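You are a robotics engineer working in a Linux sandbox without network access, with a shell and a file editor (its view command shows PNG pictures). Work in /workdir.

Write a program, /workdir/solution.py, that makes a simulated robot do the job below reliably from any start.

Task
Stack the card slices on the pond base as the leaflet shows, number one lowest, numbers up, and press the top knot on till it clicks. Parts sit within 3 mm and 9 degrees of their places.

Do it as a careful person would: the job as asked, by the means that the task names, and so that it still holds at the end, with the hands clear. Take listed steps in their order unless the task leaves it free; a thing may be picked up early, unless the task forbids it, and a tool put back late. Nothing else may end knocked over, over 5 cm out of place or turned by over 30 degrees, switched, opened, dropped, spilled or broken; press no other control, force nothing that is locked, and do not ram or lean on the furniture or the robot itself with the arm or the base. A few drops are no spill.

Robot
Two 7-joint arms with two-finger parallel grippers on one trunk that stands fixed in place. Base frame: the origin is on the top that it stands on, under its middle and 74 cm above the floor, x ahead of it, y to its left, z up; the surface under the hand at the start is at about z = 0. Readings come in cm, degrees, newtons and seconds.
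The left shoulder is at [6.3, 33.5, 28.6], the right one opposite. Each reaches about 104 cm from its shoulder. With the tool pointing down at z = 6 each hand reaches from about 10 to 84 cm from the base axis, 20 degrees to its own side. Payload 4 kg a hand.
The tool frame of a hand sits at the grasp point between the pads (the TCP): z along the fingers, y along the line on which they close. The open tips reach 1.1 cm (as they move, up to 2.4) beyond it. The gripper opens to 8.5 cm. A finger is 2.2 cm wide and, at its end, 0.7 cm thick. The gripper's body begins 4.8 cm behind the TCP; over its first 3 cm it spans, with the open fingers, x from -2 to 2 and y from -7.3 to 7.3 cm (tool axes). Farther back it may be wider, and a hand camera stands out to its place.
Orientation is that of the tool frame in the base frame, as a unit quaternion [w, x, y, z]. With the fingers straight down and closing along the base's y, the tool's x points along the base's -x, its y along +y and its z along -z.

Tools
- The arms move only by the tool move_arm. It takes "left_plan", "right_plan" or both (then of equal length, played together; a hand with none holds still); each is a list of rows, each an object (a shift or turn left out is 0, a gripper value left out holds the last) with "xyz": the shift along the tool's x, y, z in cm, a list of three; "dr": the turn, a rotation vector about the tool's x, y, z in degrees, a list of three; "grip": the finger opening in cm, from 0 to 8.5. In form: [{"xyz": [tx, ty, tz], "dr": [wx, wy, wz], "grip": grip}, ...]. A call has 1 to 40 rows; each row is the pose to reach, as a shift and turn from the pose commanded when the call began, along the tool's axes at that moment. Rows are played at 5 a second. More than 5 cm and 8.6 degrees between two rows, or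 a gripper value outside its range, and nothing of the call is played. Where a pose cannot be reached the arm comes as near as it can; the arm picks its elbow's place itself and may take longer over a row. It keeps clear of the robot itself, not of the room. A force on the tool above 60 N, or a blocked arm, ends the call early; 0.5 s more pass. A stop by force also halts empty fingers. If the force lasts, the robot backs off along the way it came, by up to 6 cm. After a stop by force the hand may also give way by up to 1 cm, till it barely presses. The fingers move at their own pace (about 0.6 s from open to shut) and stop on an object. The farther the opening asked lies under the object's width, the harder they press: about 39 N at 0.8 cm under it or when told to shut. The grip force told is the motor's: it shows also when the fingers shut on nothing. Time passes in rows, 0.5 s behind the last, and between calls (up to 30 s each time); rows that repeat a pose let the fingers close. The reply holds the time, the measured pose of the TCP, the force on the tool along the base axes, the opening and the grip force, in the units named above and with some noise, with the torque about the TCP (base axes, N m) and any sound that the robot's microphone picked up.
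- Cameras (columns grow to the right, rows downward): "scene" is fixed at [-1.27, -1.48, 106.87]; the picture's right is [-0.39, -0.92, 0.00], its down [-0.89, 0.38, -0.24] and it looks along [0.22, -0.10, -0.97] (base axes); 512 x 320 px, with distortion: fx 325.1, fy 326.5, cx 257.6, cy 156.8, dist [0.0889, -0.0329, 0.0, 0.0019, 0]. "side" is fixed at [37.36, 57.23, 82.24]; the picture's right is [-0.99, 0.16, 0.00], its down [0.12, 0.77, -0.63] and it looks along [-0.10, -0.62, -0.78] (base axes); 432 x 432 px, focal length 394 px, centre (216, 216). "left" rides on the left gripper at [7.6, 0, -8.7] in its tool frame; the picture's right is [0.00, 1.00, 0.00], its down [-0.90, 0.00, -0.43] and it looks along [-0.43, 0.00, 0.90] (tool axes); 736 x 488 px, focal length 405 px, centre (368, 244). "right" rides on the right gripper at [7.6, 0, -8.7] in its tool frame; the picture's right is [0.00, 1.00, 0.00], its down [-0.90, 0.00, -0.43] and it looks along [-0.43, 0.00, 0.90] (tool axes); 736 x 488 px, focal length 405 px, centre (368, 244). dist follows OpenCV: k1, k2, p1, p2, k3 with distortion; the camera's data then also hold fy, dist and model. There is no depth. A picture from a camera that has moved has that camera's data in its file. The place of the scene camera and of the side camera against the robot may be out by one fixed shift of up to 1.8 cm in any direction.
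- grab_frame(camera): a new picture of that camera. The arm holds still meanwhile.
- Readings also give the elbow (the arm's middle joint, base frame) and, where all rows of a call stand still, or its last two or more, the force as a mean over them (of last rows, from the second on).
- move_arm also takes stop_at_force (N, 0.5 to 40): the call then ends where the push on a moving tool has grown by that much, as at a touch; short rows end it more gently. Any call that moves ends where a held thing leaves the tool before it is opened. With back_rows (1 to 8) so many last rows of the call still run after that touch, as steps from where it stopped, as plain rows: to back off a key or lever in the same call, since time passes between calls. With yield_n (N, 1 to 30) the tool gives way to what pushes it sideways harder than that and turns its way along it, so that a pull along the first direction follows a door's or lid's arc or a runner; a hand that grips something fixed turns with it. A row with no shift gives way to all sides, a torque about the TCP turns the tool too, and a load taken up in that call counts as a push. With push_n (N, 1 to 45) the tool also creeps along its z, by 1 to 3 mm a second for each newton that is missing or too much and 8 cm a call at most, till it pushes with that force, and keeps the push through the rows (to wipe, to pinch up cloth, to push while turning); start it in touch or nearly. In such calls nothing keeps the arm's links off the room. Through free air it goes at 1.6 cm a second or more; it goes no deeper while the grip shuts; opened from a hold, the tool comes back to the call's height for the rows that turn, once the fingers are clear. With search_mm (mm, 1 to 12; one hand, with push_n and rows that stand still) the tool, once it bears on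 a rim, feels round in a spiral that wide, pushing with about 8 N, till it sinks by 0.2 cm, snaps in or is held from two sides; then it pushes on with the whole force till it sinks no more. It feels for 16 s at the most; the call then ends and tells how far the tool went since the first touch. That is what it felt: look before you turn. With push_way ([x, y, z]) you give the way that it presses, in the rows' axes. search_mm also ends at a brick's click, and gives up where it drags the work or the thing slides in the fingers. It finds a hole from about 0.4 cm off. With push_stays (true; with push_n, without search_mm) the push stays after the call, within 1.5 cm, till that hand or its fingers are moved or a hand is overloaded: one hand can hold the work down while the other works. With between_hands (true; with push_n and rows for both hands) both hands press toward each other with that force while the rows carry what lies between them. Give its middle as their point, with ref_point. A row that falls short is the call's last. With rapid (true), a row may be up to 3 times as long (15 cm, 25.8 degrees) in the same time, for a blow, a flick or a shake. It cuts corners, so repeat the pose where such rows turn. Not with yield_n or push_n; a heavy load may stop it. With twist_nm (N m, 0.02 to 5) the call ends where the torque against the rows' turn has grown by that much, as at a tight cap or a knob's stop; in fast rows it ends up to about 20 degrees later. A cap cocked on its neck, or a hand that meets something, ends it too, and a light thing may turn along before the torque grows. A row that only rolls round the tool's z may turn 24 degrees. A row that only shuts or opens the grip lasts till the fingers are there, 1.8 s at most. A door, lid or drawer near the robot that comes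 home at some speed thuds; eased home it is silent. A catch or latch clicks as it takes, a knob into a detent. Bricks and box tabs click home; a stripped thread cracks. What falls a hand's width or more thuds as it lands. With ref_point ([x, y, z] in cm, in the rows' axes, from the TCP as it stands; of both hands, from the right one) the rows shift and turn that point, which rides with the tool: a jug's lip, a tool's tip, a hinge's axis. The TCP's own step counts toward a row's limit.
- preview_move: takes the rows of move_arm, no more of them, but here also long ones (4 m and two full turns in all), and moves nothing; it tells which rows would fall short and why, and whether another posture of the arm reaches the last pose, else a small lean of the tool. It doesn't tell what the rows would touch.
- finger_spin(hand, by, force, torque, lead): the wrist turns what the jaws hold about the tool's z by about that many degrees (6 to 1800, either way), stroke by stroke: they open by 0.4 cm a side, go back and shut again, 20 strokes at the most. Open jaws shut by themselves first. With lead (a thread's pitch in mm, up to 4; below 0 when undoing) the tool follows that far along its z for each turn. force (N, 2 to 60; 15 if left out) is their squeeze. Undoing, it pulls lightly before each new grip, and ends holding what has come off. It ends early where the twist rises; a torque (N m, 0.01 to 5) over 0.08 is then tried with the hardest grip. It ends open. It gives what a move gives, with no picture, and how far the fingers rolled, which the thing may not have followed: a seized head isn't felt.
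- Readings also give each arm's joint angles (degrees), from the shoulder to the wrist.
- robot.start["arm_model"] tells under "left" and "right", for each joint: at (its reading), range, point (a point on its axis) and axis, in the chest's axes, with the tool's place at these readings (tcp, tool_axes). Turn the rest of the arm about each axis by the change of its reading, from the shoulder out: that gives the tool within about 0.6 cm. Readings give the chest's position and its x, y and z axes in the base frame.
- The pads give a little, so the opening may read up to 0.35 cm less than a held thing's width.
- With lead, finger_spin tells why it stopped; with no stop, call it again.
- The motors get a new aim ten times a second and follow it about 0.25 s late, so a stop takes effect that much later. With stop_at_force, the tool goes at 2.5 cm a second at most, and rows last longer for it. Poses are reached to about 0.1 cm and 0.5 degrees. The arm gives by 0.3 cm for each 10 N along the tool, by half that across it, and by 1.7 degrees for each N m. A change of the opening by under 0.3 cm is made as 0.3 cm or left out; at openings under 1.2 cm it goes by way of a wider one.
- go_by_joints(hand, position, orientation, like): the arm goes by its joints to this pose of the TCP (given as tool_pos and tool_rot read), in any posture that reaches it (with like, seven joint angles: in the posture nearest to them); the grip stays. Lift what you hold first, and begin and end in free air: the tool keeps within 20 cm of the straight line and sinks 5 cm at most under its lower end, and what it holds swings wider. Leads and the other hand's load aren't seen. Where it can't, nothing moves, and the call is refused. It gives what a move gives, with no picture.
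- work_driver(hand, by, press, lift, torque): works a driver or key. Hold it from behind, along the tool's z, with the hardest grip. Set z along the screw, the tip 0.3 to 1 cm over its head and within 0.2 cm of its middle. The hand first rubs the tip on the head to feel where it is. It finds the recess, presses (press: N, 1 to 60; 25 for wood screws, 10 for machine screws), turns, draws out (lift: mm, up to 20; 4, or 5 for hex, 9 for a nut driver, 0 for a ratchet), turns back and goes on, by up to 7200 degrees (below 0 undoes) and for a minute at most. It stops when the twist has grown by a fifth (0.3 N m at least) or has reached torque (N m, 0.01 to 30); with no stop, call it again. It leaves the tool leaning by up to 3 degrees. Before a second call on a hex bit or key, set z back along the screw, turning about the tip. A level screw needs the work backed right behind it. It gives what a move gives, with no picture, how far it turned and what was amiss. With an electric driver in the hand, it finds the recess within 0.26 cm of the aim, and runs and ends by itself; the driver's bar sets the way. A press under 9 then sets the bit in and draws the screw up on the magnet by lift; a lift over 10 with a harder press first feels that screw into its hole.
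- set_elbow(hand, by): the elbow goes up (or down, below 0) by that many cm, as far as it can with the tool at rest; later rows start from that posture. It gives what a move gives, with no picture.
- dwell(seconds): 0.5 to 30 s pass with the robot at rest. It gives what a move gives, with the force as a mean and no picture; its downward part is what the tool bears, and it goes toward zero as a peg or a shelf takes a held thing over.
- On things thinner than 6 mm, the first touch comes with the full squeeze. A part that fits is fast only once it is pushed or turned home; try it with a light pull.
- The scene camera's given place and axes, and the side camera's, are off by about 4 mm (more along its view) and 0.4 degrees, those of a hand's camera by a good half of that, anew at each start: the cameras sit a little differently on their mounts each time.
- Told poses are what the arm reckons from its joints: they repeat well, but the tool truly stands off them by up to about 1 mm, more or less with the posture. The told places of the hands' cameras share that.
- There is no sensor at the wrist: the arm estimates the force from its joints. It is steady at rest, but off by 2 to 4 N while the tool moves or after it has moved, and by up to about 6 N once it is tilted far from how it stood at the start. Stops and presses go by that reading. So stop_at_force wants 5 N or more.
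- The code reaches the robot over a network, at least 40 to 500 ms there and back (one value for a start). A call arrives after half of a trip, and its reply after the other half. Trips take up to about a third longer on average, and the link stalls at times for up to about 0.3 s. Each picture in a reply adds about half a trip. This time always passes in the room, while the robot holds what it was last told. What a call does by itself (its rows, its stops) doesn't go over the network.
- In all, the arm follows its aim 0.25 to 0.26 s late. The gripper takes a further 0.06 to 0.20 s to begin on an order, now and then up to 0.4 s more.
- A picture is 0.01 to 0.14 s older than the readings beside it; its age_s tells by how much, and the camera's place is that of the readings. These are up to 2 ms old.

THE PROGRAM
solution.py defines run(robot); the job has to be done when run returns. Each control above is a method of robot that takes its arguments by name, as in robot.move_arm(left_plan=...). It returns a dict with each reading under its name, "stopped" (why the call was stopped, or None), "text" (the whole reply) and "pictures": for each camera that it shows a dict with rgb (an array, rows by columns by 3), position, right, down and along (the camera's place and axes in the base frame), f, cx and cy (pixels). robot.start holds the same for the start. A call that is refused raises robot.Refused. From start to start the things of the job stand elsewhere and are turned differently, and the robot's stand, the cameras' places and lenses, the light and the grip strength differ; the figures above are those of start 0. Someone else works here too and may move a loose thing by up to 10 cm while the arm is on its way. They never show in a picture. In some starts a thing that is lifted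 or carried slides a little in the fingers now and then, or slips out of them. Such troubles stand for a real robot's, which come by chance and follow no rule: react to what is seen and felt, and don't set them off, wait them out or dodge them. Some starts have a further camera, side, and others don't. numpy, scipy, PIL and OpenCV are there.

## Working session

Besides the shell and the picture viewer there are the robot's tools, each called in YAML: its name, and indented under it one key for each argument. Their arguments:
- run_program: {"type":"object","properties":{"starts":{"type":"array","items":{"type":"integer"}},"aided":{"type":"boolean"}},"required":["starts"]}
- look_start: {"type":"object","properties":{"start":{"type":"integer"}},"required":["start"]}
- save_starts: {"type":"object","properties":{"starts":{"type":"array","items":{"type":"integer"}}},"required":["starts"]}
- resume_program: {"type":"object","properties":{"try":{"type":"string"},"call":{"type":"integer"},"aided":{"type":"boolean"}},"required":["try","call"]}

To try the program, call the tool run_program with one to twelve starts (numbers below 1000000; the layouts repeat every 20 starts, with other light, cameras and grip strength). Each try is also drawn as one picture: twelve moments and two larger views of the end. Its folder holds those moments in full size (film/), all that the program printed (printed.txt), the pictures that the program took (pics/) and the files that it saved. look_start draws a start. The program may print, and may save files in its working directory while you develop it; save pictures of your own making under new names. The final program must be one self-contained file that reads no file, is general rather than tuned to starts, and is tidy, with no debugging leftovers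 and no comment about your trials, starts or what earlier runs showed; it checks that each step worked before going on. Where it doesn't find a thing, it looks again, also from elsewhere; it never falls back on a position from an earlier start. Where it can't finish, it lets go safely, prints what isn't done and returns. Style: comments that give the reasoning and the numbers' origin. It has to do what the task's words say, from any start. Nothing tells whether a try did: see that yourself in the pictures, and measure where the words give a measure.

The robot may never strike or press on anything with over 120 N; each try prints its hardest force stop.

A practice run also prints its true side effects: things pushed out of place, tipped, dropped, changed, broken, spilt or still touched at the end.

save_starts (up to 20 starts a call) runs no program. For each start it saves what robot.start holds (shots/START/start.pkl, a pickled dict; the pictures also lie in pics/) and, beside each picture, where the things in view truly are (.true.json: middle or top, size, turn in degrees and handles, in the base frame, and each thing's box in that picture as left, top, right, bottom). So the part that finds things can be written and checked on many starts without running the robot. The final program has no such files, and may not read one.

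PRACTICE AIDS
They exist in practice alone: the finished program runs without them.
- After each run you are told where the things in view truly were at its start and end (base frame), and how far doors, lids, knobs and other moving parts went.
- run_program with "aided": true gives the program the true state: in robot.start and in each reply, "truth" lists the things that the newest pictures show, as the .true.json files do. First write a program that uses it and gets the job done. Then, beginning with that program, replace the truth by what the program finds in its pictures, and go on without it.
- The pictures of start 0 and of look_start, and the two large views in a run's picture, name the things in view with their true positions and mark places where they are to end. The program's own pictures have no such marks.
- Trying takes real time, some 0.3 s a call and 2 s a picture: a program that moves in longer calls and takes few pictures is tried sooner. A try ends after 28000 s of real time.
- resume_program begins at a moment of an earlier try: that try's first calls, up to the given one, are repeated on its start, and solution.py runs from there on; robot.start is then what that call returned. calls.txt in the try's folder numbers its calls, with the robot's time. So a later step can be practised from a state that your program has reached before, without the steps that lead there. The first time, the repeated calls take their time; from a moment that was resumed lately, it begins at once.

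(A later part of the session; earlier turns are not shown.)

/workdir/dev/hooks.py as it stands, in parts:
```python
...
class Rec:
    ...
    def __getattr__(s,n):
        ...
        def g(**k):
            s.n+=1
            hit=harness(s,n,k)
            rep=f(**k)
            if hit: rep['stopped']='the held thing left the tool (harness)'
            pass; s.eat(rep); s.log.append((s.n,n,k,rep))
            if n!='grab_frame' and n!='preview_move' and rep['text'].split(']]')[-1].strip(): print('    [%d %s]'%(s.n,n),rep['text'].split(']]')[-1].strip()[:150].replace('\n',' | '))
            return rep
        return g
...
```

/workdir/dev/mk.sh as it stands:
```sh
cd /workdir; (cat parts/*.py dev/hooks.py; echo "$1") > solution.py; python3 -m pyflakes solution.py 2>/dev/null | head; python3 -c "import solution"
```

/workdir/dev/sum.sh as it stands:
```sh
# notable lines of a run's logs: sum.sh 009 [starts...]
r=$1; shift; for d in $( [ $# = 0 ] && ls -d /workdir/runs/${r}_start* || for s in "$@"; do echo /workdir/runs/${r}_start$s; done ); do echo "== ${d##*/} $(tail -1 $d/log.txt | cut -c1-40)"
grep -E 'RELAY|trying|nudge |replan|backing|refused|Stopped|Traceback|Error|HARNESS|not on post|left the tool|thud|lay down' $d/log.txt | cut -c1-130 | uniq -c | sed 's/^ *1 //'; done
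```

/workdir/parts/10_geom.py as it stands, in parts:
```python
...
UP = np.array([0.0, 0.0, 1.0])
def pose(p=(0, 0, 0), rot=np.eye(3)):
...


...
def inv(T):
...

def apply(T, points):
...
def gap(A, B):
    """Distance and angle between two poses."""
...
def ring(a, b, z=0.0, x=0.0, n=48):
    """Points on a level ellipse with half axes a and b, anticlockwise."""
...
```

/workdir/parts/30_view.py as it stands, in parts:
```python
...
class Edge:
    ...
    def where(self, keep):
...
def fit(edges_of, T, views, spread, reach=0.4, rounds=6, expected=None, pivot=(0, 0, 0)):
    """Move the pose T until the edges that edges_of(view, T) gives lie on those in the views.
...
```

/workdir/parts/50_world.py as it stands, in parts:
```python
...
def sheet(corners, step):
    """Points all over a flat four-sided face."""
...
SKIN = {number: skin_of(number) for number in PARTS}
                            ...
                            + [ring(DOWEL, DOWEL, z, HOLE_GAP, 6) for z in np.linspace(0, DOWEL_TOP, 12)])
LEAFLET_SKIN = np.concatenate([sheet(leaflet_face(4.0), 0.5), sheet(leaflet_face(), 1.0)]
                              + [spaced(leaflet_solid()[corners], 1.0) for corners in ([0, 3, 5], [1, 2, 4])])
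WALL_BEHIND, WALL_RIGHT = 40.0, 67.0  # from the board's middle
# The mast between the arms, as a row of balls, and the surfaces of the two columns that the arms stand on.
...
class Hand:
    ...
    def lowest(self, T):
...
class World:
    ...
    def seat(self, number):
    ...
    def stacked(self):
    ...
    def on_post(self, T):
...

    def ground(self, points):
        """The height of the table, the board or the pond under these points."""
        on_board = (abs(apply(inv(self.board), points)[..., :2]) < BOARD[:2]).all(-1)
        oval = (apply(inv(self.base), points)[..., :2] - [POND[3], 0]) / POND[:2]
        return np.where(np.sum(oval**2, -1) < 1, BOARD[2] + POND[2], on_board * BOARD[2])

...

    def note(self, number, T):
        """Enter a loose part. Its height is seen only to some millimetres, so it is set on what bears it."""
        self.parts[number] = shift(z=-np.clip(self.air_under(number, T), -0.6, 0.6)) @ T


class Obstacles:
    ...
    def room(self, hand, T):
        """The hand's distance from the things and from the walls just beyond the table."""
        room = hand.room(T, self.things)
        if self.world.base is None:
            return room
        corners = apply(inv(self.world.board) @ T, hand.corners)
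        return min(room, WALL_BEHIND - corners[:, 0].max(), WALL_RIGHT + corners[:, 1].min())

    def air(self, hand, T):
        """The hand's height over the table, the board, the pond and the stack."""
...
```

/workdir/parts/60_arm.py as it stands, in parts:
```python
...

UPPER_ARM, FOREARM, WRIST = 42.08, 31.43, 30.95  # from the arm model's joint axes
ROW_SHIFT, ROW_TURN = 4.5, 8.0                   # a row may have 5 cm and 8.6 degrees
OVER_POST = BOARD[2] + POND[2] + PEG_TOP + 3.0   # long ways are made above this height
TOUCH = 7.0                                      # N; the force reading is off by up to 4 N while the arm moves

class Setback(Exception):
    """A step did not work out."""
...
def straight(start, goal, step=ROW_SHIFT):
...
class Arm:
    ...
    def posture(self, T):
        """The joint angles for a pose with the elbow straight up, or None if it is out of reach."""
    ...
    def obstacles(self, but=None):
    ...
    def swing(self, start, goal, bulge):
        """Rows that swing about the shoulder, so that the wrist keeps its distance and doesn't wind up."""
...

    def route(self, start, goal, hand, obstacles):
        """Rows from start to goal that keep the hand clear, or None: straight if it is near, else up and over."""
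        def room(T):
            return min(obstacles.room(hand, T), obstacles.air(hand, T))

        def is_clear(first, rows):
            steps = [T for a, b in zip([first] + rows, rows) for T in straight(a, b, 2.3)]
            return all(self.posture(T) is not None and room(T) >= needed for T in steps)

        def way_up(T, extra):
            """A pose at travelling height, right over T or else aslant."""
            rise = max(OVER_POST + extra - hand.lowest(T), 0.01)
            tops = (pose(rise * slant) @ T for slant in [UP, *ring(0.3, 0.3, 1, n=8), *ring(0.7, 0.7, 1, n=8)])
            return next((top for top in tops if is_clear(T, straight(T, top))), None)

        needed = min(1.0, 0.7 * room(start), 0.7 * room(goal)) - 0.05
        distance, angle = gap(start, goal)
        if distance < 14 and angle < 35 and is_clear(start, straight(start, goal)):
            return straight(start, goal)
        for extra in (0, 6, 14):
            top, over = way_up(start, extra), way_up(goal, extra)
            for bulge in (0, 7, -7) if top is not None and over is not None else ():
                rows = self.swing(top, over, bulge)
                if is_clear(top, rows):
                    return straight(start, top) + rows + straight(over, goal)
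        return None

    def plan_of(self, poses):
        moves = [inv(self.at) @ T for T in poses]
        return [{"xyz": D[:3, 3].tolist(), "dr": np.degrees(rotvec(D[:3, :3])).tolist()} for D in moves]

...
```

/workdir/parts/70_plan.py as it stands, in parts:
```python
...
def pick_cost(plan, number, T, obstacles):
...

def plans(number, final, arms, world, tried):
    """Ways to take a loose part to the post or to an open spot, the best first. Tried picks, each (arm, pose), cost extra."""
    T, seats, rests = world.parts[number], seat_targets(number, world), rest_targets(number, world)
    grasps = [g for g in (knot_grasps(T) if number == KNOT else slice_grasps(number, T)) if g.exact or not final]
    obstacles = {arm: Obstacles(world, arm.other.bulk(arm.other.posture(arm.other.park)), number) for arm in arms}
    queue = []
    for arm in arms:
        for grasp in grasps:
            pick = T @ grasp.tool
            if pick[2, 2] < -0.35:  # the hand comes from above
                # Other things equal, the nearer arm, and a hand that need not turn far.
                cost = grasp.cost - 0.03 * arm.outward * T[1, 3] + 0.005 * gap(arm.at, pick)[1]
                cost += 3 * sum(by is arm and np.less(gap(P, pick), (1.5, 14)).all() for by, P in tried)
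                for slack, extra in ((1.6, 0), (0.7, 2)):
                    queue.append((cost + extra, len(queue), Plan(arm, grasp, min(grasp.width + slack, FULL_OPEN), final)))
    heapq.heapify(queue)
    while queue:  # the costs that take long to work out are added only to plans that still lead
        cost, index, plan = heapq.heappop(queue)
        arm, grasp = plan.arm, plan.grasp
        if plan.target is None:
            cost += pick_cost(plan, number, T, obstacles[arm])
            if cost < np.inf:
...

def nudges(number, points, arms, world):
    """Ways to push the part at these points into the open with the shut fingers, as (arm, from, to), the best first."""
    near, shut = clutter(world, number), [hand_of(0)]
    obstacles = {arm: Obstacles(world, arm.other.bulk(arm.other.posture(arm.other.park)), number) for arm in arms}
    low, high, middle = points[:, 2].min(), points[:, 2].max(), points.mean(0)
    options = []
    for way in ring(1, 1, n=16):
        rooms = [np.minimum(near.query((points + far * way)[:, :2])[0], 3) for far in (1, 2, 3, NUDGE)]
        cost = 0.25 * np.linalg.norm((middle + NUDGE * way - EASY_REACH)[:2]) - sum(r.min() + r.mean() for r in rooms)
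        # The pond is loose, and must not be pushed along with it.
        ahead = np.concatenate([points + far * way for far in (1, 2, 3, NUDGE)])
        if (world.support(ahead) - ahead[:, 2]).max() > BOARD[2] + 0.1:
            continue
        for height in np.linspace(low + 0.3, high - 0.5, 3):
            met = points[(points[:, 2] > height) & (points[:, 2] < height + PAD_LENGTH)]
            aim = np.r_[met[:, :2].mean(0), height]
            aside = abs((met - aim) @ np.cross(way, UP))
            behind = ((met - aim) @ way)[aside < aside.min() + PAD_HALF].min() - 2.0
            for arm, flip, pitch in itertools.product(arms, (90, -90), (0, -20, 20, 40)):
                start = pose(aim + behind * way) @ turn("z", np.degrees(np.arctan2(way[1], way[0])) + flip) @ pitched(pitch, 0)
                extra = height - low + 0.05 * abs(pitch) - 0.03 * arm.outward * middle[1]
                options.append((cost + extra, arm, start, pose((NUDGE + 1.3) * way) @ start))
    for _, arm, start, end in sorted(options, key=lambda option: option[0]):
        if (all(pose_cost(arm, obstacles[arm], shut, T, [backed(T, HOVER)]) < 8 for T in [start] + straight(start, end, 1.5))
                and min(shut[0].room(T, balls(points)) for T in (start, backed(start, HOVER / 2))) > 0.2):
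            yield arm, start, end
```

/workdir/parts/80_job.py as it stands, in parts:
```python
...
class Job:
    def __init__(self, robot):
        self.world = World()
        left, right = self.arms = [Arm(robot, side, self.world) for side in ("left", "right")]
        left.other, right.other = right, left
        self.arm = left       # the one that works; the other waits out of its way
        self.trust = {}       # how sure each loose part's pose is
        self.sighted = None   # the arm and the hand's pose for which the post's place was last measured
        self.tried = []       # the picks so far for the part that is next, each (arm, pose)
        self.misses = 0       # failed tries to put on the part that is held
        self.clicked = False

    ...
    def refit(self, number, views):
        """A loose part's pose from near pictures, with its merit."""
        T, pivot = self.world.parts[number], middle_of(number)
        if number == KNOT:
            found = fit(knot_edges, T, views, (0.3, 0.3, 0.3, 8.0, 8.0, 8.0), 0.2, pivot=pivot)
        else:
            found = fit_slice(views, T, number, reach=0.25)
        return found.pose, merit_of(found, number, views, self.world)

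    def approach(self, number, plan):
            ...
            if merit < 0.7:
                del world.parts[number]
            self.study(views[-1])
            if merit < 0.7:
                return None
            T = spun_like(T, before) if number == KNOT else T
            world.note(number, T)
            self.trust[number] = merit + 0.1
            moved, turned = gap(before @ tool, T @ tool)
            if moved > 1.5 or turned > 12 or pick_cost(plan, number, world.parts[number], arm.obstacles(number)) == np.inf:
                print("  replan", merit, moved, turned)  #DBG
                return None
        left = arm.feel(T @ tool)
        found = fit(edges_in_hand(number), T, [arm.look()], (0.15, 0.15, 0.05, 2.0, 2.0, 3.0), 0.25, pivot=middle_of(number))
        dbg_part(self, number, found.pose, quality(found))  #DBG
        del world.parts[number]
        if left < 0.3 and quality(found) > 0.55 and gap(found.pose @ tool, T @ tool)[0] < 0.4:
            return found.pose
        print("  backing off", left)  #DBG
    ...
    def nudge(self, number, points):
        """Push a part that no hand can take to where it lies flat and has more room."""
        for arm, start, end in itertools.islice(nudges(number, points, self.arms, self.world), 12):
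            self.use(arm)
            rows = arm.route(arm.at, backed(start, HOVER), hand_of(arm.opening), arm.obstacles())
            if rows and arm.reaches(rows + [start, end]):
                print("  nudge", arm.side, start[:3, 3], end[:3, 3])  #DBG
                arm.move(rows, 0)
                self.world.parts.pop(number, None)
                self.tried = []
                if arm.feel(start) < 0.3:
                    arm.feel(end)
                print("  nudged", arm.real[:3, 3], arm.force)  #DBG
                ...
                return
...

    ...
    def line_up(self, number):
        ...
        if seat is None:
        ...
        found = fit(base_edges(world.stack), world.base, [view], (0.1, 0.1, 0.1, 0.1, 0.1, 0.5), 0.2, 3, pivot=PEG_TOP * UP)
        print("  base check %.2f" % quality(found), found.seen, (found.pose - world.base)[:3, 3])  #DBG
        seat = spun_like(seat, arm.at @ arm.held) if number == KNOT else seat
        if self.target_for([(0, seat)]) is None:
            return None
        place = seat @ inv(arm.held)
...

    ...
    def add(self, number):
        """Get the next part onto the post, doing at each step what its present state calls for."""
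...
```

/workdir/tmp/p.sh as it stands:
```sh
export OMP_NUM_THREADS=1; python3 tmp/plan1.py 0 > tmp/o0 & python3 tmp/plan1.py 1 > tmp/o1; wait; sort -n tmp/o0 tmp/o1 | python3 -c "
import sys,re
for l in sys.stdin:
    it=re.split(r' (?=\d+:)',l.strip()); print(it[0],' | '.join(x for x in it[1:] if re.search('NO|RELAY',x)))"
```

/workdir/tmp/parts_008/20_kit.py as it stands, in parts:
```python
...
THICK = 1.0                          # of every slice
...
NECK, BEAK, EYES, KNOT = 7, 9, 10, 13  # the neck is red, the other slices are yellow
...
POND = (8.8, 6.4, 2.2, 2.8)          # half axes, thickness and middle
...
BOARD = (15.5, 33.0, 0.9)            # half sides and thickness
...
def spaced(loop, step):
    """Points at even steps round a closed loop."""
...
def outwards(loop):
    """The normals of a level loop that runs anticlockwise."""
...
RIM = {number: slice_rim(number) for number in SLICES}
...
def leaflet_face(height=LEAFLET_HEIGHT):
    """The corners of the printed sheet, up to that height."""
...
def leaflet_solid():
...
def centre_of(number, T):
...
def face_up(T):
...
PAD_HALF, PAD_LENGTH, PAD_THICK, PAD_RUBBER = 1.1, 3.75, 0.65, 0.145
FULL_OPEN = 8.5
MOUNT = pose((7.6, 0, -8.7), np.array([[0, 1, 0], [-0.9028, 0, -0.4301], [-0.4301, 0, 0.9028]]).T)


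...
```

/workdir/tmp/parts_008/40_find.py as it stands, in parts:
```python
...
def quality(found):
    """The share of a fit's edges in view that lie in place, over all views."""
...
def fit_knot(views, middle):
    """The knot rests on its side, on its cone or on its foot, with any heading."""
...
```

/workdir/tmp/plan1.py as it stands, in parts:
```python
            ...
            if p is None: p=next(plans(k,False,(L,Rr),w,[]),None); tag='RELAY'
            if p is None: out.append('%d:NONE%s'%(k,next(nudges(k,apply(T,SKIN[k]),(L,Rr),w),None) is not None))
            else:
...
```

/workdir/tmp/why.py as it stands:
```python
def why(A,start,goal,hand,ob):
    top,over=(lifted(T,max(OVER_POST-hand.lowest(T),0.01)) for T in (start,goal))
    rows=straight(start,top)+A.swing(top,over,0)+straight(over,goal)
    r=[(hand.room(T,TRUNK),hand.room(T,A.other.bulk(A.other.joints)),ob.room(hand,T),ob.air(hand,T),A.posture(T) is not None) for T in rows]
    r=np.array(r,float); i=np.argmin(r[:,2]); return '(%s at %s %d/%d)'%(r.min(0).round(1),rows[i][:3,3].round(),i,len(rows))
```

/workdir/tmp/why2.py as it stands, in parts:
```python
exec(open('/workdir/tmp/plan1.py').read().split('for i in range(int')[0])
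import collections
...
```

View /workdir/tmp/a.png

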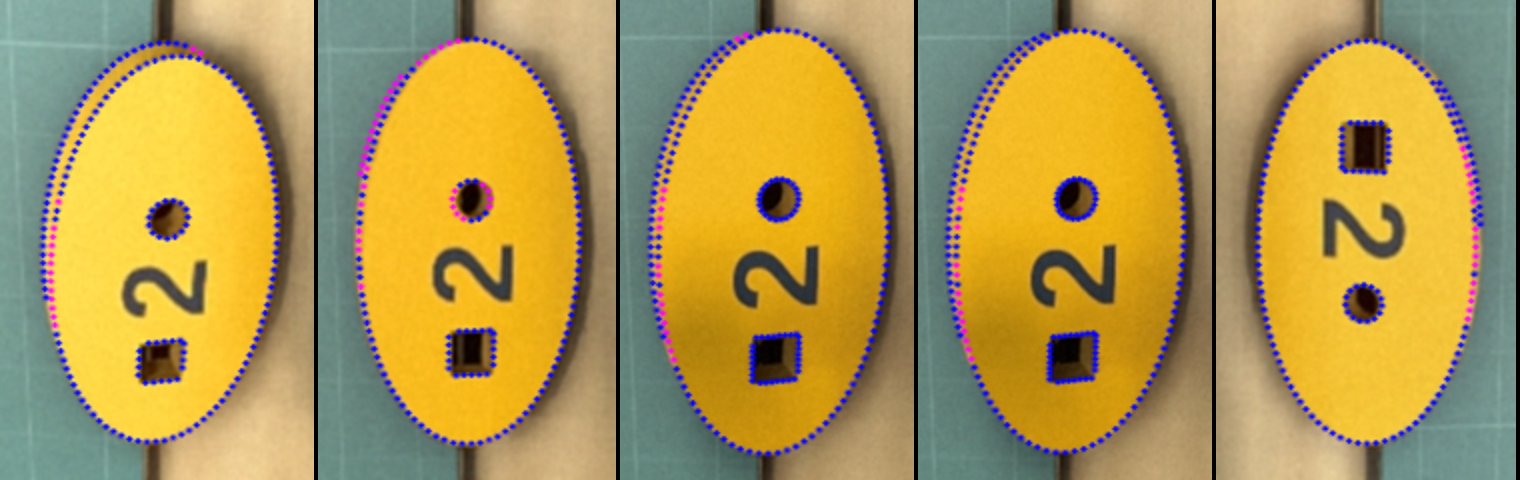

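```bash
cd /workdir; cat > dev/ed.py <<'E'
def sub(f,a,b,n=1):
    f=f if '/' in f else [p for p in __import__('glob').glob('/workdir/parts/'+f+'*')][0]
    s=open(f).read(); assert s.count(a)>=1,(f,a); assert n==0 or s.count(a)==n,(f,a,s.count(a)); open(f,'w').write(s.replace(a,b))
def block(f,a,b,new):
    f=[p for p in __import__('glob').glob('/workdir/parts/'+f+'*')][0]
    s=open(f).read(); i=s.index(a); j=s.index(b,i) if b else len(s); open(f,'w').write(s[:i]+new+s[j:])
E
python3 - <<'E'
exec(open('/workdir/dev/ed.py').read())
block('60','    def route(','    def plan_of(','''    def route(self, start, goal, hand, obstacles):
        """Rows from start to goal that keep the hand clear, or None: straight if it is near, else up and over."""
        def room(T):
            return min(obstacles.room(hand, T), obstacles.air(hand, T))

        def is_clear(first, rows, needed):
            steps = [T for a, b in zip([first] + rows, rows) for T in straight(a, b, 2.3)]
            return all(self.posture(T) is not None and room(T) >= min(needed, CLEAR) - 0.05 for T in steps)

        def way_up(T, extra):
            """A pose at travelling height, right over T or else aslant."""
            rise = max(OVER_POST + extra - hand.lowest(T), 0.01)
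            tops = (pose(rise * slant) @ T for slant in [UP, *ring(0.3, 0.3, 1, n=8), *ring(0.7, 0.7, 1, n=8)])
            return next((top for top in tops if is_clear(T, straight(T, top), 0.7 * room(T))), None)

        if room(goal) < 0.05:
            return None
        distance, angle = gap(start, goal)
        if distance < 14 and angle < 35 and is_clear(start, straight(start, goal), 0.7 * min(room(start), room(goal))):
            return straight(start, goal)
        for extra in (0, 6, 14):
            top, over = way_up(start, extra), way_up(goal, extra)
            for bulge in (0, 7, -7) if top is not None and over is not None else ():
                rows = self.swing(top, over, bulge)
                if is_clear(top, rows, max(0.7 * min(room(top), room(over)), 0.3)):
                    return straight(start, top) + rows + straight(over, goal)
        return None

''')
sub('60','''TOUCH = 7.0 ''','''CLEAR = 1.3                                      # the distance kept from things on the way, where there is room
TOUCH = 7.0 ''')
sub('60','''UPPER_ARM, FOREARM, WRIST = 42.08, 31.43, 30.95  # from the arm model's joint axes
''','')
sub('20','''FULL_OPEN = 8.5
''','''FULL_OPEN = 8.5
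UPPER_ARM, FOREARM, WRIST = 42.08, 31.43, 30.95  # from the arm model's joint axes
''')
block('50','    def ground(','    def note(','''    def ground(self, points, margin=0.0):
        """The height of the table, the board or the pond under these points, with the last two wider by a margin."""
        on_board = (abs(apply(inv(self.board), points)[..., :2]) < np.add(BOARD[:2], margin)).all(-1)
        oval = (apply(inv(self.base), points)[..., :2] - [POND[3], 0]) / np.add(POND[:2], margin)
        return np.where(np.sum(oval**2, -1) < 1, BOARD[2] + POND[2], on_board * BOARD[2])

    def support(self, points, loose=(), margin=0.0):
        """The same, but counting the stack and these loose slices, each (number, pose)."""
        height = self.ground(points, margin)
        for number, T in [*self.stacked(), *loose]:
            if number != KNOT:
                local, normals = apply(inv(face_up(T)), points), outwards(RIM[number])
                within = (local @ normals.T - np.sum(RIM[number] * normals, 1)).max(1) < margin
                top = points[:, 2] - local[:, 2] + THICK
                height = np.where(within & (local[:, 2] > 0.1), np.maximum(height, top), height)
        return height

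    def air_under(self, number, T):
        """The gap between a part and what it should rest on; below 0 it would be sunk in."""
        if self.on_post(T) and T[2, 3] > self.seat(number)[2, 3] - 0.4:
            return 0.0
        # A part that is noted at the very same place is this one under another number, not one beneath it.
        beneath = [(n, P) for n, P in self.parts.items()
                   if n != number and 1.5 < np.linalg.norm(centre_of(n, P) - centre_of(number, T)) < 12]
        points = apply(T, SKIN[number])
        least, most = (np.min(points[:, 2] - self.support(points, beneath, margin)) for margin in (DOUBT, -DOUBT))
        return np.clip(0, least, most)

''')
sub('50','''WALL_BEHIND, WALL_RIGHT =''','''DOUBT = 0.5   # the two arms' cameras disagree by up to this much about a place
WALL_BEHIND, WALL_RIGHT =''')
sub('50','''LEAFLET_SKIN = np.concatenate([sheet(leaflet_face(4.0), 0.5), sheet(leaflet_face(), 1.0)]
                              + [spaced(leaflet_solid()[corners], 1.0) for corners in ([0, 3, 5], [1, 2, 4])])
''','''# The leaflet is light card and gives way, so where there is no other way a finger may brush it by 3 mm.
LEAFLET_SKIN = np.concatenate([sheet(leaflet_face(4.0), 0.5), sheet(leaflet_face(), 1.0)]
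                              + [spaced(leaflet_solid()[corners], 1.0) for corners in ([0, 3, 5], [1, 2, 4])]) + [0.4, 0, 0]
LEAFLET_TREE = cKDTree(LEAFLET_SKIN)
WRIST_RADIUS = 7.5   # round the wrist's middle joint, with the end of the forearm
''')
sub('50','''        return min(room, WALL_BEHIND''','''        wrist = LEAFLET_TREE.query(apply(inv(self.world.leaflet) @ T, -WRIST * UP))[0] - WRIST_RADIUS
        return min(room, wrist, WALL_BEHIND''')
sub('70','''        if (world.support(ahead) - ahead[:, 2]).max() > BOARD[2] + 0.1:''','''        if (world.support(ahead, margin=-DOUBT) - ahead[:, 2]).max() > BOARD[2] + 0.1:''')
sub('70','''            aside = abs((met - aim) @ np.cross(way, UP))
            behind = ((met - aim) @ way)[aside < aside.min() + PAD_HALF].min() - 2.0
''','''            aside, along = abs((points - aim) @ np.cross(way, UP)), (points - aim) @ way
            in_line = aside < aside.min() + PAD_HALF
            rear = along[in_line].min()
            if points[in_line & (along < rear + 0.8), 2].max() < height + 0.25:  # the fingers would ride up its face
                continue
''')
sub('70','start = pose(aim + behind * way) @','start = pose(aim + (rear - 2.0) * way) @')
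sub('70','''                extra = height - low + 0.05 * abs(pitch) - 0.03 * arm.outward * middle[1]
''','''                extra = height - low + 0.05 * abs(pitch) - 0.03 * arm.outward * middle[1] + repeat_cost(arm, start, tried)
''')
sub('70','def nudges(number, points, arms, world):','def nudges(number, points, arms, world, tried):')
sub('70','''                cost += 3 * sum(by is arm and np.less(gap(P, pick), (1.5, 14)).all() for by, P in tried)
''','''                cost += repeat_cost(arm, pick, tried)
''')
sub('70','''def plans(number, final, arms, world, tried):
    """Ways to take a loose part to the post or to an open spot, the best first. Tried picks, each (arm, pose), cost extra."""''','''def repeat_cost(arm, T, tried):
    """What has been tried before, each (arm, pose), did not work out; so something else is better."""
    return 3 * sum(by is arm and np.less(gap(P, T), (1.5, 14)).all() for by, P in tried)


def plans(number, final, arms, world, tried):
    """Ways to take a loose part to the post or to an open spot, the best first."""''')
sub('80','nudges(number, points, self.arms, self.world)','nudges(number, points, self.arms, self.world, self.tried)')
sub('80','''                self.tried = []
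                if arm.feel''','''                self.tried.append((arm, start))
                if arm.feel''')
sub('80','''            moved, turned = gap(before @ tool, T @ tool)
            if moved > 1.5 or turned > 12 or pick_cost(plan, number, world.parts[number], arm.obstacles(number)) == np.inf:
''','''            change = gap(before @ tool, world.parts[number] @ tool)
            if np.greater(change, (1.5, 12)).any() or (np.greater(change, (0.3, 5)).any() and pick_cost(
                    plan, number, world.parts[number], arm.obstacles(number)) == np.inf):
''')
sub('80','print("  replan", merit, moved, turned)','print("  replan %.2f moved %.2f %.1f" % (merit, *change))')
sub('80','''        print("  base check %.2f" % quality(found), found.seen, (found.pose - world.base)[:3, 3])  #DBG
''','''        print("  base check %.2f" % quality(found), found.seen, (found.pose - world.base)[:3, 3])  #DBG
        if found.seen[0] > 0.15 and found.score[0] < 0.4:
            raise Setback("the base has been moved")
''')
sub('/workdir/dev/hooks.py',"""if n!='grab_frame' and n!='preview_move' and rep['text'].split(']]')[-1].strip(): print('    [%d %s]'%(s.n,n),rep['text'].split(']]')[-1].strip()[:150].replace('\\n',' | '))""",
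"""msg=[l for l in rep['text'].split(']]')[-1].split('\\n') if l.strip() and not l.startswith('stops so far')]+[l for l in rep['text'].split('\\n') if 'leant' in l]
            if n=='preview_move' and 'fall short' in rep['text']: print('    [%d preview]'%s.n,rep['text'].split('(',1)[1][:70])
            if n!='grab_frame' and n!='preview_move' and msg: print('    [%d %s]'%(s.n,n),' | '.join(m[:75] for m in msg))""")
sub('/workdir/tmp/plan1.py','(L,Rr),w),None) is not None','(L,Rr),w,[]),None) is not None')
sub('/workdir/dev/sum.sh','|thud|','|thud|leant|blocked|')
E
bash tmp/p.sh; sed -n '/PLAN 12/,$p' runs/009_start16/log.txt | sed -n '/PLAN 13/,$p' | cut -c1-130 | head -24; sed -n '/PLAN 9/,/PLAN 11/p' runs/009_start5/log.txt | tail -n +13| grep -v refused | cut -c1-130; sed -n '/lay down/,$p' runs/009_start5/log.txt | cut -c1-130 | head -16
```

```text
0 3:RELAYL1/10/10
1 
2 
3 
4 13:RELAYL4/0/5 6s
5 
6 
7 13:RELAYL7/15/20 8s
8 
9 
10 2:RELAYR12/11/0
11 
12 
13 
14 
15 6:RELAYR14/9/5n
16 13:RELAYR8/15/10 12s
17 13:RELAYL9/30/20 13s
18 13:RELAYR3/12/10 5s
19 
[334 t=507] PLAN 13 left RELAY at [50.84  2.72  1.49] cost 8.6 lean 30/20
  [337] refit merit 0.96 [50.9   2.73  1.22] tilt 117.6 err [-0.12  0.   -0.19] yaw 98.5 tilt 117.6/88.0
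  [339] refit merit 0.72 [50.93  2.75  1.34] tilt 111.0 err [-0.15  0.01  0.05] yaw 85.7 tilt 111.0/88.0
  replan 0.7219071586480907 0.23173668890422647 6.982091787916496
[341 t=529] PLAN 13 right RELAY at [50.93  2.75  1.33] cost 8.6 lean 30/5
  [344] refit merit 0.99 [51.17  2.76  1.25] tilt 110.0 err [ 0.1   0.   -0.03] yaw 94.5 tilt 110.0/88.0
  [346] refit merit 0.76 [51.19  2.78  1.28] tilt 103.9 err [0.06 0.01 0.12] yaw 86.2 tilt 103.9/88.0
  [348] refit merit 0.46 [51.19  2.74  1.24] tilt 102.9 err [ 0.04 -0.01  0.1 ] yaw 97.0 tilt 102.9/88.0
  backing off 0.022042973723656843
[353 t=564] PLAN 13 left RELAY at [51.25  2.77  0.88] cost 10.8 lean 30/35
  [356] refit merit 0.98 [51.29  2.73  0.74] tilt 86.5 err [ 0.09 -0.02 -0.09] yaw -94.0 tilt 86.5/88.0
  [358] refit merit 0.96 [51.25  2.71  0.79] tilt 86.0 err [ 0.04 -0.02 -0.03] yaw -101.3 tilt 86.0/88.0
  [360] refit merit 0.84 [51.27  2.76  0.82] tilt 86.9 err [ 0.07  0.02 -0.02] yaw -92.4 tilt 86.9/88.0
  grip 13 width 2.47 opening 2.18 33.9 [1.4 0.3 1.9]
  [363] held q 0.26 seen [0.65] shift [-0.12 -0.   -0.09] turn [-0.25 -0.83  0.  ] open 2.18 err [-0.03  0.24 -0.13] yaw -69.2 til
the top knot: it is not made out between the fingers; trying again
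  lay down [37.12 23.66  1.88] tilt 88 lean 30
[373 t=599] PLAN 13 right  at [37.59 24.43  1.78] cost 2.1 lean 1/90
  [382] base q 0.92 [0.36 0.38] moved [-0.05 -0.07 -0.04] yaw -90.3 err [ 0.17 -0.02  0.09]
  [384] refit merit 0.99 [37.71 24.19  1.85] tilt 87.2 err [0.09 0.05 0.11] yaw -97.1 tilt 87.2/88.0
  [386] refit merit 0.96 [37.71 24.18  1.95] tilt 89.0 err [0.09 0.05 0.17] yaw -157.5 tilt 89.0/88.0
  [388] refit merit 0.91 [37.72 24.2   1.94] tilt 89.4 err [0.1  0.07 0.16] yaw -150.6 tilt 89.4/88.0
  grip 13 width 1.76 opening 1.78 39.8 [ 0.  -0.7 -0.2]
  [391] held q 1.00 seen [0.49] shift [-0.05  0.02  0.07] turn [ 0.02  0.11 -0.38] open 1.78 err [ 0.16 -0.04  0.09] yaw -159.2 ti
  [229] on post [0.01 0.04 0.02] 0.9 true [22.9, 17.6, 11.6]
[240 t=315] PLAN 10 left  at [  4.79 -16.49   0.05] cost 4.0 lean 1/0
  [246] base q 0.93 [0.86 0.87] moved [ 0.04 -0.01 -0.02] yaw -90.2 err [0.08 0.02 0.02]
slice 10: the left hand has no free way; trying again
[248 t=330] PLAN 10 left  at [  4.79 -16.49   0.05] cost 0.0 lean 1/0
  [254] base q 0.94 [1. 1.] moved [ 0.03 -0.    0.03] yaw -90.1 err [0.11 0.01 0.04]
  [256] refit merit 0.94 [  5.01 -16.05  -0.01] tilt 1.0 err [-0.08  0.14 -0.01] yaw -0.1 tilt 1.0/0.0
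  [258] refit merit 0.93 [  5.02 -16.08   0.06] tilt 0.3 err [-0.08  0.12  0.06] yaw 0.0 tilt 0.3/0.0
  [260] refit merit 0.96 [  5.02 -16.06   0.04] tilt 0.3 err [-0.09  0.14  0.04] yaw 0.2 tilt 0.3/0.0
  grip 10 width 4.80 opening 4.75 23.4 [-0.5  0.7  1.5]
  [263] held q 0.88 seen [0.85] shift [ 0.   -0.    0.03] turn [ 0.19 -0.16 -0.37] open 4.75 err [-0.08  0.05  0.03] yaw 0.5 tilt 
  [265] held q 0.90 seen [0.85] shift [ 0.03 -0.   -0.03] turn [-0.22  0.32 -0.18] open 4.75 err [ 0.05 -0.01  0.03] yaw 0.4 tilt 
  base check 0.97 [0.77] [-0.   -0.03 -0.  ]
  [266] above off [-0.03  0.1  -0.02] 0.30 force [1.1 0.4 0.2] q [ 16.  -0. -26. 130.  -1.  50. 124.]
  thread left 0.03 [0.7 0.3 1.7] off [-0.02  0.02 -0.02]
  [270] on post [-0.02 -0.01 -0.02] 0.2 true [22.9, 16.8, 12.6]
[276 t=361] PLAN 11 left  at [35.29 39.41  0.9 ] cost 0.0 lean 0/0
  lay down [32.96 -1.1   1.91] tilt 91 lean 0
  refused by preview left 2.12
  refused by preview left 2.3933333333333335
  refused by preview left 3.12
  refused by preview left 3.3933333333333335
[346 t=461] PLAN 13 right  at [32.9  -1.2   1.78] cost 2.1 lean 3/90
  [355] base q 0.89 [0.33 0.39] moved [0.1  0.03 0.04] yaw -89.4 err [-0.04 -0.19  0.13]
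the top knot: the right hand has no free way; trying again
[358 t=476] PLAN 13 left  at [32.9  -1.2   1.78] cost 2.1 lean 3/90
  [364] base q 0.90 [0.38 0.39] moved [ 0.08  0.31 -0.11] yaw -89.4 err [0.04 0.12 0.02]
  [367] refit merit 0.99 [32.86 -1.2   1.8 ] tilt 87.5 err [ 0.04 -0.    0.05] yaw 89.2 tilt 87.5/88.0
  [369] refit merit 0.97 [32.87 -1.19  1.88] tilt 89.4 err [0.04 0.01 0.09] yaw 155.6 tilt 89.4/88.0
  [371] refit merit 0.94 [32.88 -1.2   1.86] tilt 89.6 err [ 0.06 -0.01  0.07] yaw 66.1 tilt 89.6/88.0
  grip 13 width 1.76 opening 1.76 23.7 [ 1.1 -0.6  2.1]
  [374] held q 1.00 seen [0.48] shift [-0.07  0.04  0.01] turn [ 0.    0.47 -0.36] open 1.76 err [0.08 0.1  0.03] yaw -9.0 tilt 90
  [377] held q 0.86 seen [0.49] shift [-0.03  0.01  0.05] turn [ 0.05  1.36 -1.62] open 1.76 err [-0.01  0.03  0.1 ] yaw 154.3 til
```

```bash
cd /workdir; python3 - <<'E'
exec(open('/workdir/dev/ed.py').read())
sub('80','''            found = fit(knot_edges, T, views, (0.3, 0.3, 0.3, 8.0, 8.0, 8.0), 0.2, pivot=pivot)
''','''            found = fit(knot_edges, T, views, (0.3, 0.3, 0.3, 8.0, 8.0, 8.0), 0.2, pivot=pivot)
            if quality(found) < 0.9:  # from afar, its two ends look much alike
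                found = max(found, fit_knot(views, centre_of(KNOT, found.pose)), key=quality)
''')
E
bash dev/mk.sh "DROP=0.3"
```

```text
(no output)
```

run_program:
  starts: [9,10,21,22,24,28,31,32]
  aided: true

```text
start 9: the program ran to its end; ended at 361 s after 245 calls; force stops 0; side effects: none; picture: runs/010_start9/film.png
truly, at the start (base frame, cm): body slice middle [17.4, 30.0, 1.4], turned -90.0 degrees; body slice middle [36.9, -2.5, 1.4], turned -90.0 degrees; body slice middle [17.4, -2.5, 1.4], turned -90.0 degrees; body slice middle [37.8, 21.6, 1.4], turned -179.0 degrees; body slice middle [27.4, -2.5, 1.4], turned -90.0 degrees; body slice middle [27.4, 30.0, 1.4], turned -90.0 degrees; neck slice middle [44.3, -17.8, 1.0], turned 119.0 degrees; head slice middle [17.4, 42.0, 1.4], turned -90.0 degrees; beak slice middle [44.3, 43.1, 1.1], turned -26.0 degrees; eye slice middle [19.1, -12.0, 1.4], turned 92.0 degrees; head slice middle [35.8, 42.3, 1.4], turned -19.0 degrees; head slice middle [43.3, -9.4, 1.2], turned 98.0 degrees; top knot middle [44.6, 11.1, 0.9], turned -107.0 degrees; duck model leaflet middle [56.9, 14.0, 13.3], turned -90.0 degrees; duck model board middle [27.4, 14.0, 0.5], turned -90.0 degrees; pond base middle [22.9, 14.0, 8.6], turned -90.0 degrees
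truly, at the end (base frame, cm): body slice middle [22.9, 14.5, 3.6], turned -90.0 degrees; body slice middle [22.9, 14.4, 4.6], turned -90.0 degrees; body slice middle [22.9, 14.2, 5.6], turned -90.0 degrees; body slice middle [22.9, 13.7, 6.6], turned -89.0 degrees; body slice middle [22.9, 13.2, 7.6], turned -89.0 degrees; body slice middle [24.8, 30.6, 1.4], turned -22.0 degrees; neck slice middle [44.3, -17.8, 1.0], turned 119.0 degrees; head slice middle [17.4, 42.0, 1.4], turned -90.0 degrees; beak slice middle [44.3, 43.1, 1.1], turned -26.0 degrees; eye slice middle [19.1, -12.0, 1.4], turned 92.0 degrees; head slice middle [35.8, 42.3, 1.4], turned -19.0 degrees; head slice middle [43.3, -9.4, 1.2], turned 98.0 degrees; top knot middle [44.6, 11.1, 0.9], turned -107.0 degrees; duck model leaflet middle [56.9, 14.0, 13.3], turned -90.0 degrees

start 10: the program ran to its end; ended at 1023 s after 617 calls; force stops 0; side effects: none; picture: runs/010_start10/film.png
truly, at the start (base frame, cm): body slice middle [22.4, 15.0, 1.4], turned -90.0 degrees; body slice middle [48.2, -17.6, 1.3], turned 89.0 degrees; body slice middle [22.4, -17.5, 1.4], turned -90.0 degrees; body slice middle [43.4, 14.9, 1.4], turned 78.0 degrees; body slice middle [32.4, -17.5, 1.4], turned -90.0 degrees; body slice middle [32.4, 15.0, 1.4], turned -90.0 degrees; neck slice middle [39.4, -40.2, 0.5], turned 140.0 degrees; head slice middle [22.4, 27.0, 1.4], turned -90.0 degrees; beak slice middle [45.0, 32.2, 1.4], turned 166.0 degrees; eye slice middle [25.2, -29.1, 1.4], turned -69.0 degrees; head slice middle [33.3, 37.6, 0.5], turned -68.0 degrees; head slice middle [48.3, -39.0, 0.5], turned -82.0 degrees; top knot middle [47.6, -0.3, 1.8], turned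 92.0 degrees; pond base middle [27.9, -1.0, 8.6], turned -90.0 degrees; duck model board middle [32.4, -1.0, 0.5], turned -90.0 degrees; duck model leaflet middle [61.9, -1.0, 13.3], turned -90.0 degrees
truly, at the end (base frame, cm): body slice middle [28.0, -0.5, 3.6], turned -90.0 degrees; body slice middle [28.0, -0.6, 4.6], turned -90.0 degrees; body slice middle [28.0, -0.8, 5.6], turned -90.0 degrees; body slice middle [28.0, -1.3, 6.6], turned -90.0 degrees; body slice middle [27.9, -1.8, 7.6], turned -89.0 degrees; body slice middle [28.0, -2.2, 8.6], turned -90.0 degrees; neck slice middle [28.0, 1.9, 9.6], turned -90.0 degrees; head slice middle [28.0, 1.8, 10.6], turned -90.0 degrees; beak slice middle [27.9, 2.6, 11.5], turned -90.0 degrees; eye slice middle [28.0, 1.8, 12.5], turned -90.0 degrees; head slice middle [28.0, 1.8, 13.5], turned -90.0 degrees; head slice middle [28.0, 1.8, 14.5], turned -89.0 degrees; top knot middle [27.9, 1.8, 16.4], turned 40.0 degrees

start 21: the program ran to its end; ended at 610 s after 443 calls; force stops 0; side effects: none; picture: runs/010_start21/film.png
truly, at the start (base frame, cm): body slice middle [27.4, 20.0, 1.4], turned -90.0 degrees; body slice middle [46.9, -12.5, 1.4], turned -90.0 degrees; body slice middle [27.4, -12.5, 1.4], turned -90.0 degrees; body slice middle [48.9, 16.1, 1.4], turned 114.0 degrees; body slice middle [37.4, -12.5, 1.4], turned -90.0 degrees; body slice middle [37.4, 20.0, 1.4], turned -90.0 degrees; neck slice middle [52.5, -27.1, 1.4], turned -95.0 degrees; head slice middle [21.4, 42.9, 0.5], turned -56.0 degrees; beak slice middle [54.3, 41.4, 0.5], turned -47.0 degrees; eye slice middle [28.3, -23.1, 1.4], turned -77.0 degrees; head slice middle [51.3, 32.9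, 1.4], turned -33.0 degrees; head slice middle [34.9, -28.2, 1.4], turned -136.0 degrees; top knot middle [52.3, 1.7, 1.8], turned 18.0 degrees; pond base middle [32.9, 4.0, 8.6], turned -90.0 degrees; duck model board middle [37.4, 4.0, 0.5], turned -90.0 degrees; duck model leaflet middle [66.7, 2.0, 13.3], turned -90.0 degrees
truly, at the end (base frame, cm): body slice middle [32.9, 4.6, 3.6], turned -91.0 degrees; body slice middle [32.9, 4.5, 4.6], turned -90.0 degrees; body slice middle [32.9, 4.3, 5.6], turned -90.0 degrees; body slice middle [32.9, 3.8, 6.6], turned -91.0 degrees; body slice middle [32.9, 3.2, 7.6], turned -90.0 degrees; body slice middle [32.9, 2.8, 8.6], turned -90.0 degrees; neck slice middle [32.9, 6.9, 9.6], turned -90.0 degrees; head slice middle [32.9, 6.9, 10.6], turned -90.0 degrees; beak slice middle [32.9, 7.7, 11.5], turned -91.0 degrees; eye slice middle [32.9, 6.9, 12.5], turned -91.0 degrees; head slice middle [32.9, 6.8, 13.5], turned -90.0 degrees; head slice middle [32.9, 6.9, 14.5], turned -90.0 degrees; top knot middle [32.9, 6.9, 16.4], turned 102.0 degrees

start 22: the program ran to its end; ended at 397 s after 278 calls; force stops 0; side effects: none; picture: runs/010_start22/film.png
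truly, at the start (base frame, cm): body slice middle [22.4, 20.0, 1.4], turned -90.0 degrees; body slice middle [41.9, -12.5, 1.4], turned -90.0 degrees; body slice middle [22.4, -12.5, 1.4], turned -90.0 degrees; body slice middle [42.5, 13.0, 1.4], turned -149.0 degrees; body slice middle [32.4, -12.5, 1.4], turned -90.0 degrees; body slice middle [32.4, 20.0, 1.4], turned -90.0 degrees; neck slice middle [38.8, -35.0, 0.5], turned -41.0 degrees; head slice middle [22.4, 32.0, 1.4], turned -90.0 degrees; beak slice middle [47.0, 28.1, 1.4], turned -145.0 degrees; eye slice middle [11.9, -23.2, 0.5], turned -81.0 degrees; head slice middle [41.5, 38.5, 1.0], turned -29.0 degrees; head slice middle [42.4, -24.5, 1.4], turned -110.0 degrees; top knot middle [47.1, 4.8, 1.8], turned -36.0 degrees; duck model leaflet middle [61.9, 4.0, 13.3], turned -90.0 degrees; duck model board middle [32.4, 4.0, 0.5], turned -90.0 degrees; pond base middle [27.9, 4.0, 8.6], turned -90.0 degrees
truly, at the end (base frame, cm): body slice middle [27.9, 4.5, 3.6], turned -90.0 degrees; body slice middle [27.9, 4.4, 4.6], turned -90.0 degrees; body slice middle [27.9, 4.2, 5.6], turned -90.0 degrees; body slice middle [27.9, 3.7, 6.6], turned -90.0 degrees; body slice middle [27.9, 3.2, 7.6], turned -90.0 degrees; body slice middle [28.0, 2.8, 8.6], turned -89.0 degrees; neck slice middle [31.7, 2.2, 3.6], turned -68.0 degrees; head slice middle [22.4, 32.0, 1.4], turned -90.0 degrees; beak slice middle [47.0, 28.1, 1.4], turned -145.0 degrees; eye slice middle [11.9, -23.2, 0.5], turned -81.0 degrees; head slice middle [41.5, 38.5, 1.0], turned -29.0 degrees; head slice middle [42.4, -24.5, 1.4], turned -110.0 degrees; top knot middle [47.3, 5.1, 1.8], turned 59.0 degrees

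start 24: the program ran to its end; ended at 757 s after 523 calls; force stops 0; side effects: none; picture: runs/010_start24/film.png
truly, at the start (base frame, cm): body slice middle [27.4, 10.0, 1.4], turned -90.0 degrees; body slice middle [46.9, -22.5, 1.4], turned -90.0 degrees; body slice middle [27.4, -22.5, 1.4], turned -90.0 degrees; body slice middle [46.6, 13.5, 1.4], turned 95.0 degrees; body slice middle [37.4, -22.5, 1.4], turned -90.0 degrees; body slice middle [37.4, 10.0, 1.4], turned -90.0 degrees; neck slice middle [45.8, -37.5, 1.4], turned 28.0 degrees; head slice middle [20.5, 33.0, 0.5], turned -79.0 degrees; beak slice middle [51.1, 24.7, 1.4], turned -36.0 degrees; eye slice middle [28.6, -36.0, 1.4], turned 88.0 degrees; head slice middle [43.0, 27.6, 1.2], turned -112.0 degrees; head slice middle [48.1, -43.5, 0.5], turned 60.0 degrees; top knot middle [55.0, 9.8, 0.9], turned 33.0 degrees; pond base middle [32.9, -6.0, 8.6], turned -90.0 degrees; duck model board middle [37.4, -6.0, 0.5], turned -90.0 degrees; duck model leaflet middle [66.9, -6.0, 13.3], turned -90.0 degrees
truly, at the end (base frame, cm): body slice middle [32.9, -5.5, 3.6], turned -90.0 degrees; body slice middle [32.9, -5.6, 4.6], turned -90.0 degrees; body slice middle [32.9, -5.7, 5.6], turned -90.0 degrees; body slice middle [32.9, -6.2, 6.6], turned -90.0 degrees; body slice middle [32.9, -6.7, 7.6], turned -90.0 degrees; body slice middle [32.9, -7.2, 8.6], turned -90.0 degrees; neck slice middle [32.9, -3.2, 9.6], turned -90.0 degrees; head slice middle [32.9, -3.1, 10.6], turned -90.0 degrees; beak slice middle [32.9, -2.3, 11.5], turned -90.0 degrees; eye slice middle [32.9, -3.2, 12.5], turned -89.0 degrees; head slice middle [32.9, -3.2, 13.5], turned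 -90.0 degrees; head slice middle [32.9, -3.2, 14.5], turned -90.0 degrees; top knot middle [32.9, -3.2, 16.4], turned -99.0 degrees

start 28: the program ran to its end; ended at 747 s after 575 calls; force stops 0; side effects: none; picture: runs/010_start28/film.png
truly, at the start (base frame, cm): body slice middle [27.4, 10.0, 1.4], turned -90.0 degrees; body slice middle [46.9, -22.5, 1.4], turned -90.0 degrees; body slice middle [27.4, -22.5, 1.4], turned -90.0 degrees; body slice middle [47.4, 10.7, 1.4], turned -37.0 degrees; body slice middle [37.4, -22.5, 1.4], turned -90.0 degrees; body slice middle [37.4, 10.0, 1.4], turned -90.0 degrees; neck slice middle [50.7, -35.5, 1.4], turned -38.0 degrees; head slice middle [24.0, 32.1, 0.5], turned -96.0 degrees; beak slice middle [51.1, 24.9, 1.4], turned 85.0 degrees; eye slice middle [19.9, -34.7, 1.0], turned -30.0 degrees; head slice middle [37.4, 22.0, 1.4], turned -90.0 degrees; head slice middle [40.9, -32.8, 1.4], turned -89.0 degrees; top knot middle [50.8, -5.1, 1.8], turned 152.0 degrees; duck model leaflet middle [66.8, -11.1, 13.3], turned -90.0 degrees; pond base middle [32.9, -6.0, 8.6], turned -90.0 degrees; duck model board middle [37.4, -6.0, 0.5], turned -90.0 degrees
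truly, at the end (base frame, cm): body slice middle [33.0, -5.4, 3.6], turned -90.0 degrees; body slice middle [33.0, -5.5, 4.6], turned -90.0 degrees; body slice middle [33.0, -5.8, 5.6], turned -90.0 degrees; body slice middle [33.0, -6.2, 6.6], turned -90.0 degrees; body slice middle [33.0, -6.7, 7.6], turned -90.0 degrees; body slice middle [33.0, -7.2, 8.6], turned -90.0 degrees; neck slice middle [33.0, -3.1, 9.6], turned -89.0 degrees; head slice middle [33.0, -3.1, 10.6], turned -89.0 degrees; beak slice middle [32.9, -2.3, 11.5], turned -88.0 degrees; eye slice middle [33.0, -3.1, 12.5], turned -90.0 degrees; head slice middle [33.0, -3.2, 13.5], turned -90.0 degrees; head slice middle [32.9, -3.1, 14.5], turned -91.0 degrees; top knot middle [32.9, -3.2, 16.4], turned -51.0 degrees

start 31: the program ran to its end; ended at 624 s after 448 calls; force stops 0; side effects: none; picture: runs/010_start31/film.png
truly, at the start (base frame, cm): body slice middle [22.4, 30.0, 1.4], turned -90.0 degrees; body slice middle [41.9, -2.5, 1.4], turned -90.0 degrees; body slice middle [22.4, -2.5, 1.4], turned -90.0 degrees; body slice middle [41.9, 30.0, 1.4], turned -90.0 degrees; body slice middle [32.4, -2.5, 1.4], turned -90.0 degrees; body slice middle [32.4, 30.0, 1.4], turned -90.0 degrees; neck slice middle [36.8, -24.7, 0.5], turned -78.0 degrees; head slice middle [22.4, 42.0, 1.4], turned -90.0 degrees; beak slice middle [41.9, 41.5, 1.4], turned -90.0 degrees; eye slice middle [10.2, -7.9, 0.5], turned 100.0 degrees; head slice middle [46.2, 51.6, 0.5], turned 72.0 degrees; head slice middle [48.8, -16.6, 1.1], turned -159.0 degrees; top knot middle [42.9, 19.8, 1.8], turned 94.0 degrees; pond base middle [27.9, 14.0, 8.6], turned -90.0 degrees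; duck model board middle [32.4, 14.0, 0.5], turned -90.0 degrees; duck model leaflet middle [60.7, 11.8, 13.3], turned -93.0 degrees
truly, at the end (base frame, cm): body slice middle [28.0, 14.7, 3.6], turned -90.0 degrees; body slice middle [28.0, 14.6, 4.6], turned -90.0 degrees; body slice middle [27.9, 14.3, 5.6], turned -89.0 degrees; body slice middle [28.0, 13.8, 6.6], turned -89.0 degrees; body slice middle [28.0, 13.3, 7.6], turned -89.0 degrees; body slice middle [28.0, 12.9, 8.6], turned -89.0 degrees; neck slice middle [27.9, 17.0, 9.6], turned -87.0 degrees; head slice middle [27.9, 17.0, 10.6], turned -90.0 degrees; beak slice middle [27.9, 17.8, 11.5], turned -90.0 degrees; eye slice middle [27.9, 16.9, 12.5], turned -90.0 degrees; head slice middle [27.9, 17.0, 13.5], turned -90.0 degrees; head slice middle [27.9, 17.0, 14.5], turned -90.0 degrees; top knot middle [27.9, 17.0, 16.4], turned 25.0 degrees

start 32: the program ran to its end; ended at 673 s after 463 calls; force stops 0; side effects: none; picture: runs/010_start32/film.png
truly, at the start (base frame, cm): body slice middle [27.4, 30.0, 1.4], turned -90.0 degrees; body slice middle [46.9, -2.5, 1.4], turned -90.0 degrees; body slice middle [27.4, -2.5, 1.4], turned -90.0 degrees; body slice middle [52.4, 27.5, 1.4], turned -83.0 degrees; body slice middle [37.4, -2.5, 1.4], turned -90.0 degrees; body slice middle [37.4, 30.0, 1.4], turned -90.0 degrees; neck slice middle [39.9, -14.6, 1.4], turned -3.0 degrees; head slice middle [27.4, 42.0, 1.4], turned -90.0 degrees; beak slice middle [44.6, 41.2, 1.4], turned -114.0 degrees; eye slice middle [30.0, -15.3, 1.4], turned 86.0 degrees; head slice middle [51.7, 51.7, 0.5], turned -11.0 degrees; head slice middle [50.0, -24.7, 0.5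], turned -54.0 degrees; top knot middle [54.6, -0.9, 0.9], turned -71.0 degrees; duck model leaflet middle [66.9, 14.0, 13.3], turned -90.0 degrees; pond base middle [32.9, 14.0, 8.6], turned -90.0 degrees; duck model board middle [37.4, 14.0, 0.5], turned -90.0 degrees
truly, at the end (base frame, cm): body slice middle [33.0, 14.5, 3.6], turned -90.0 degrees; body slice middle [33.0, 14.5, 4.6], turned -90.0 degrees; body slice middle [32.9, 14.2, 5.6], turned -91.0 degrees; body slice middle [33.0, 13.7, 6.6], turned -89.0 degrees; body slice middle [33.0, 13.2, 7.6], turned -89.0 degrees; body slice middle [33.0, 12.8, 8.6], turned -89.0 degrees; neck slice middle [32.9, 16.8, 9.6], turned -89.0 degrees; head slice middle [32.9, 16.8, 10.6], turned -89.0 degrees; beak slice middle [32.9, 17.7, 11.5], turned -90.0 degrees; eye slice middle [33.0, 16.8, 12.5], turned -90.0 degrees; head slice middle [33.0, 16.9, 13.5], turned -90.0 degrees; head slice middle [33.0, 16.9, 14.5], turned -90.0 degrees; top knot middle [32.9, 16.8, 16.4], turned -116.0 degrees
```

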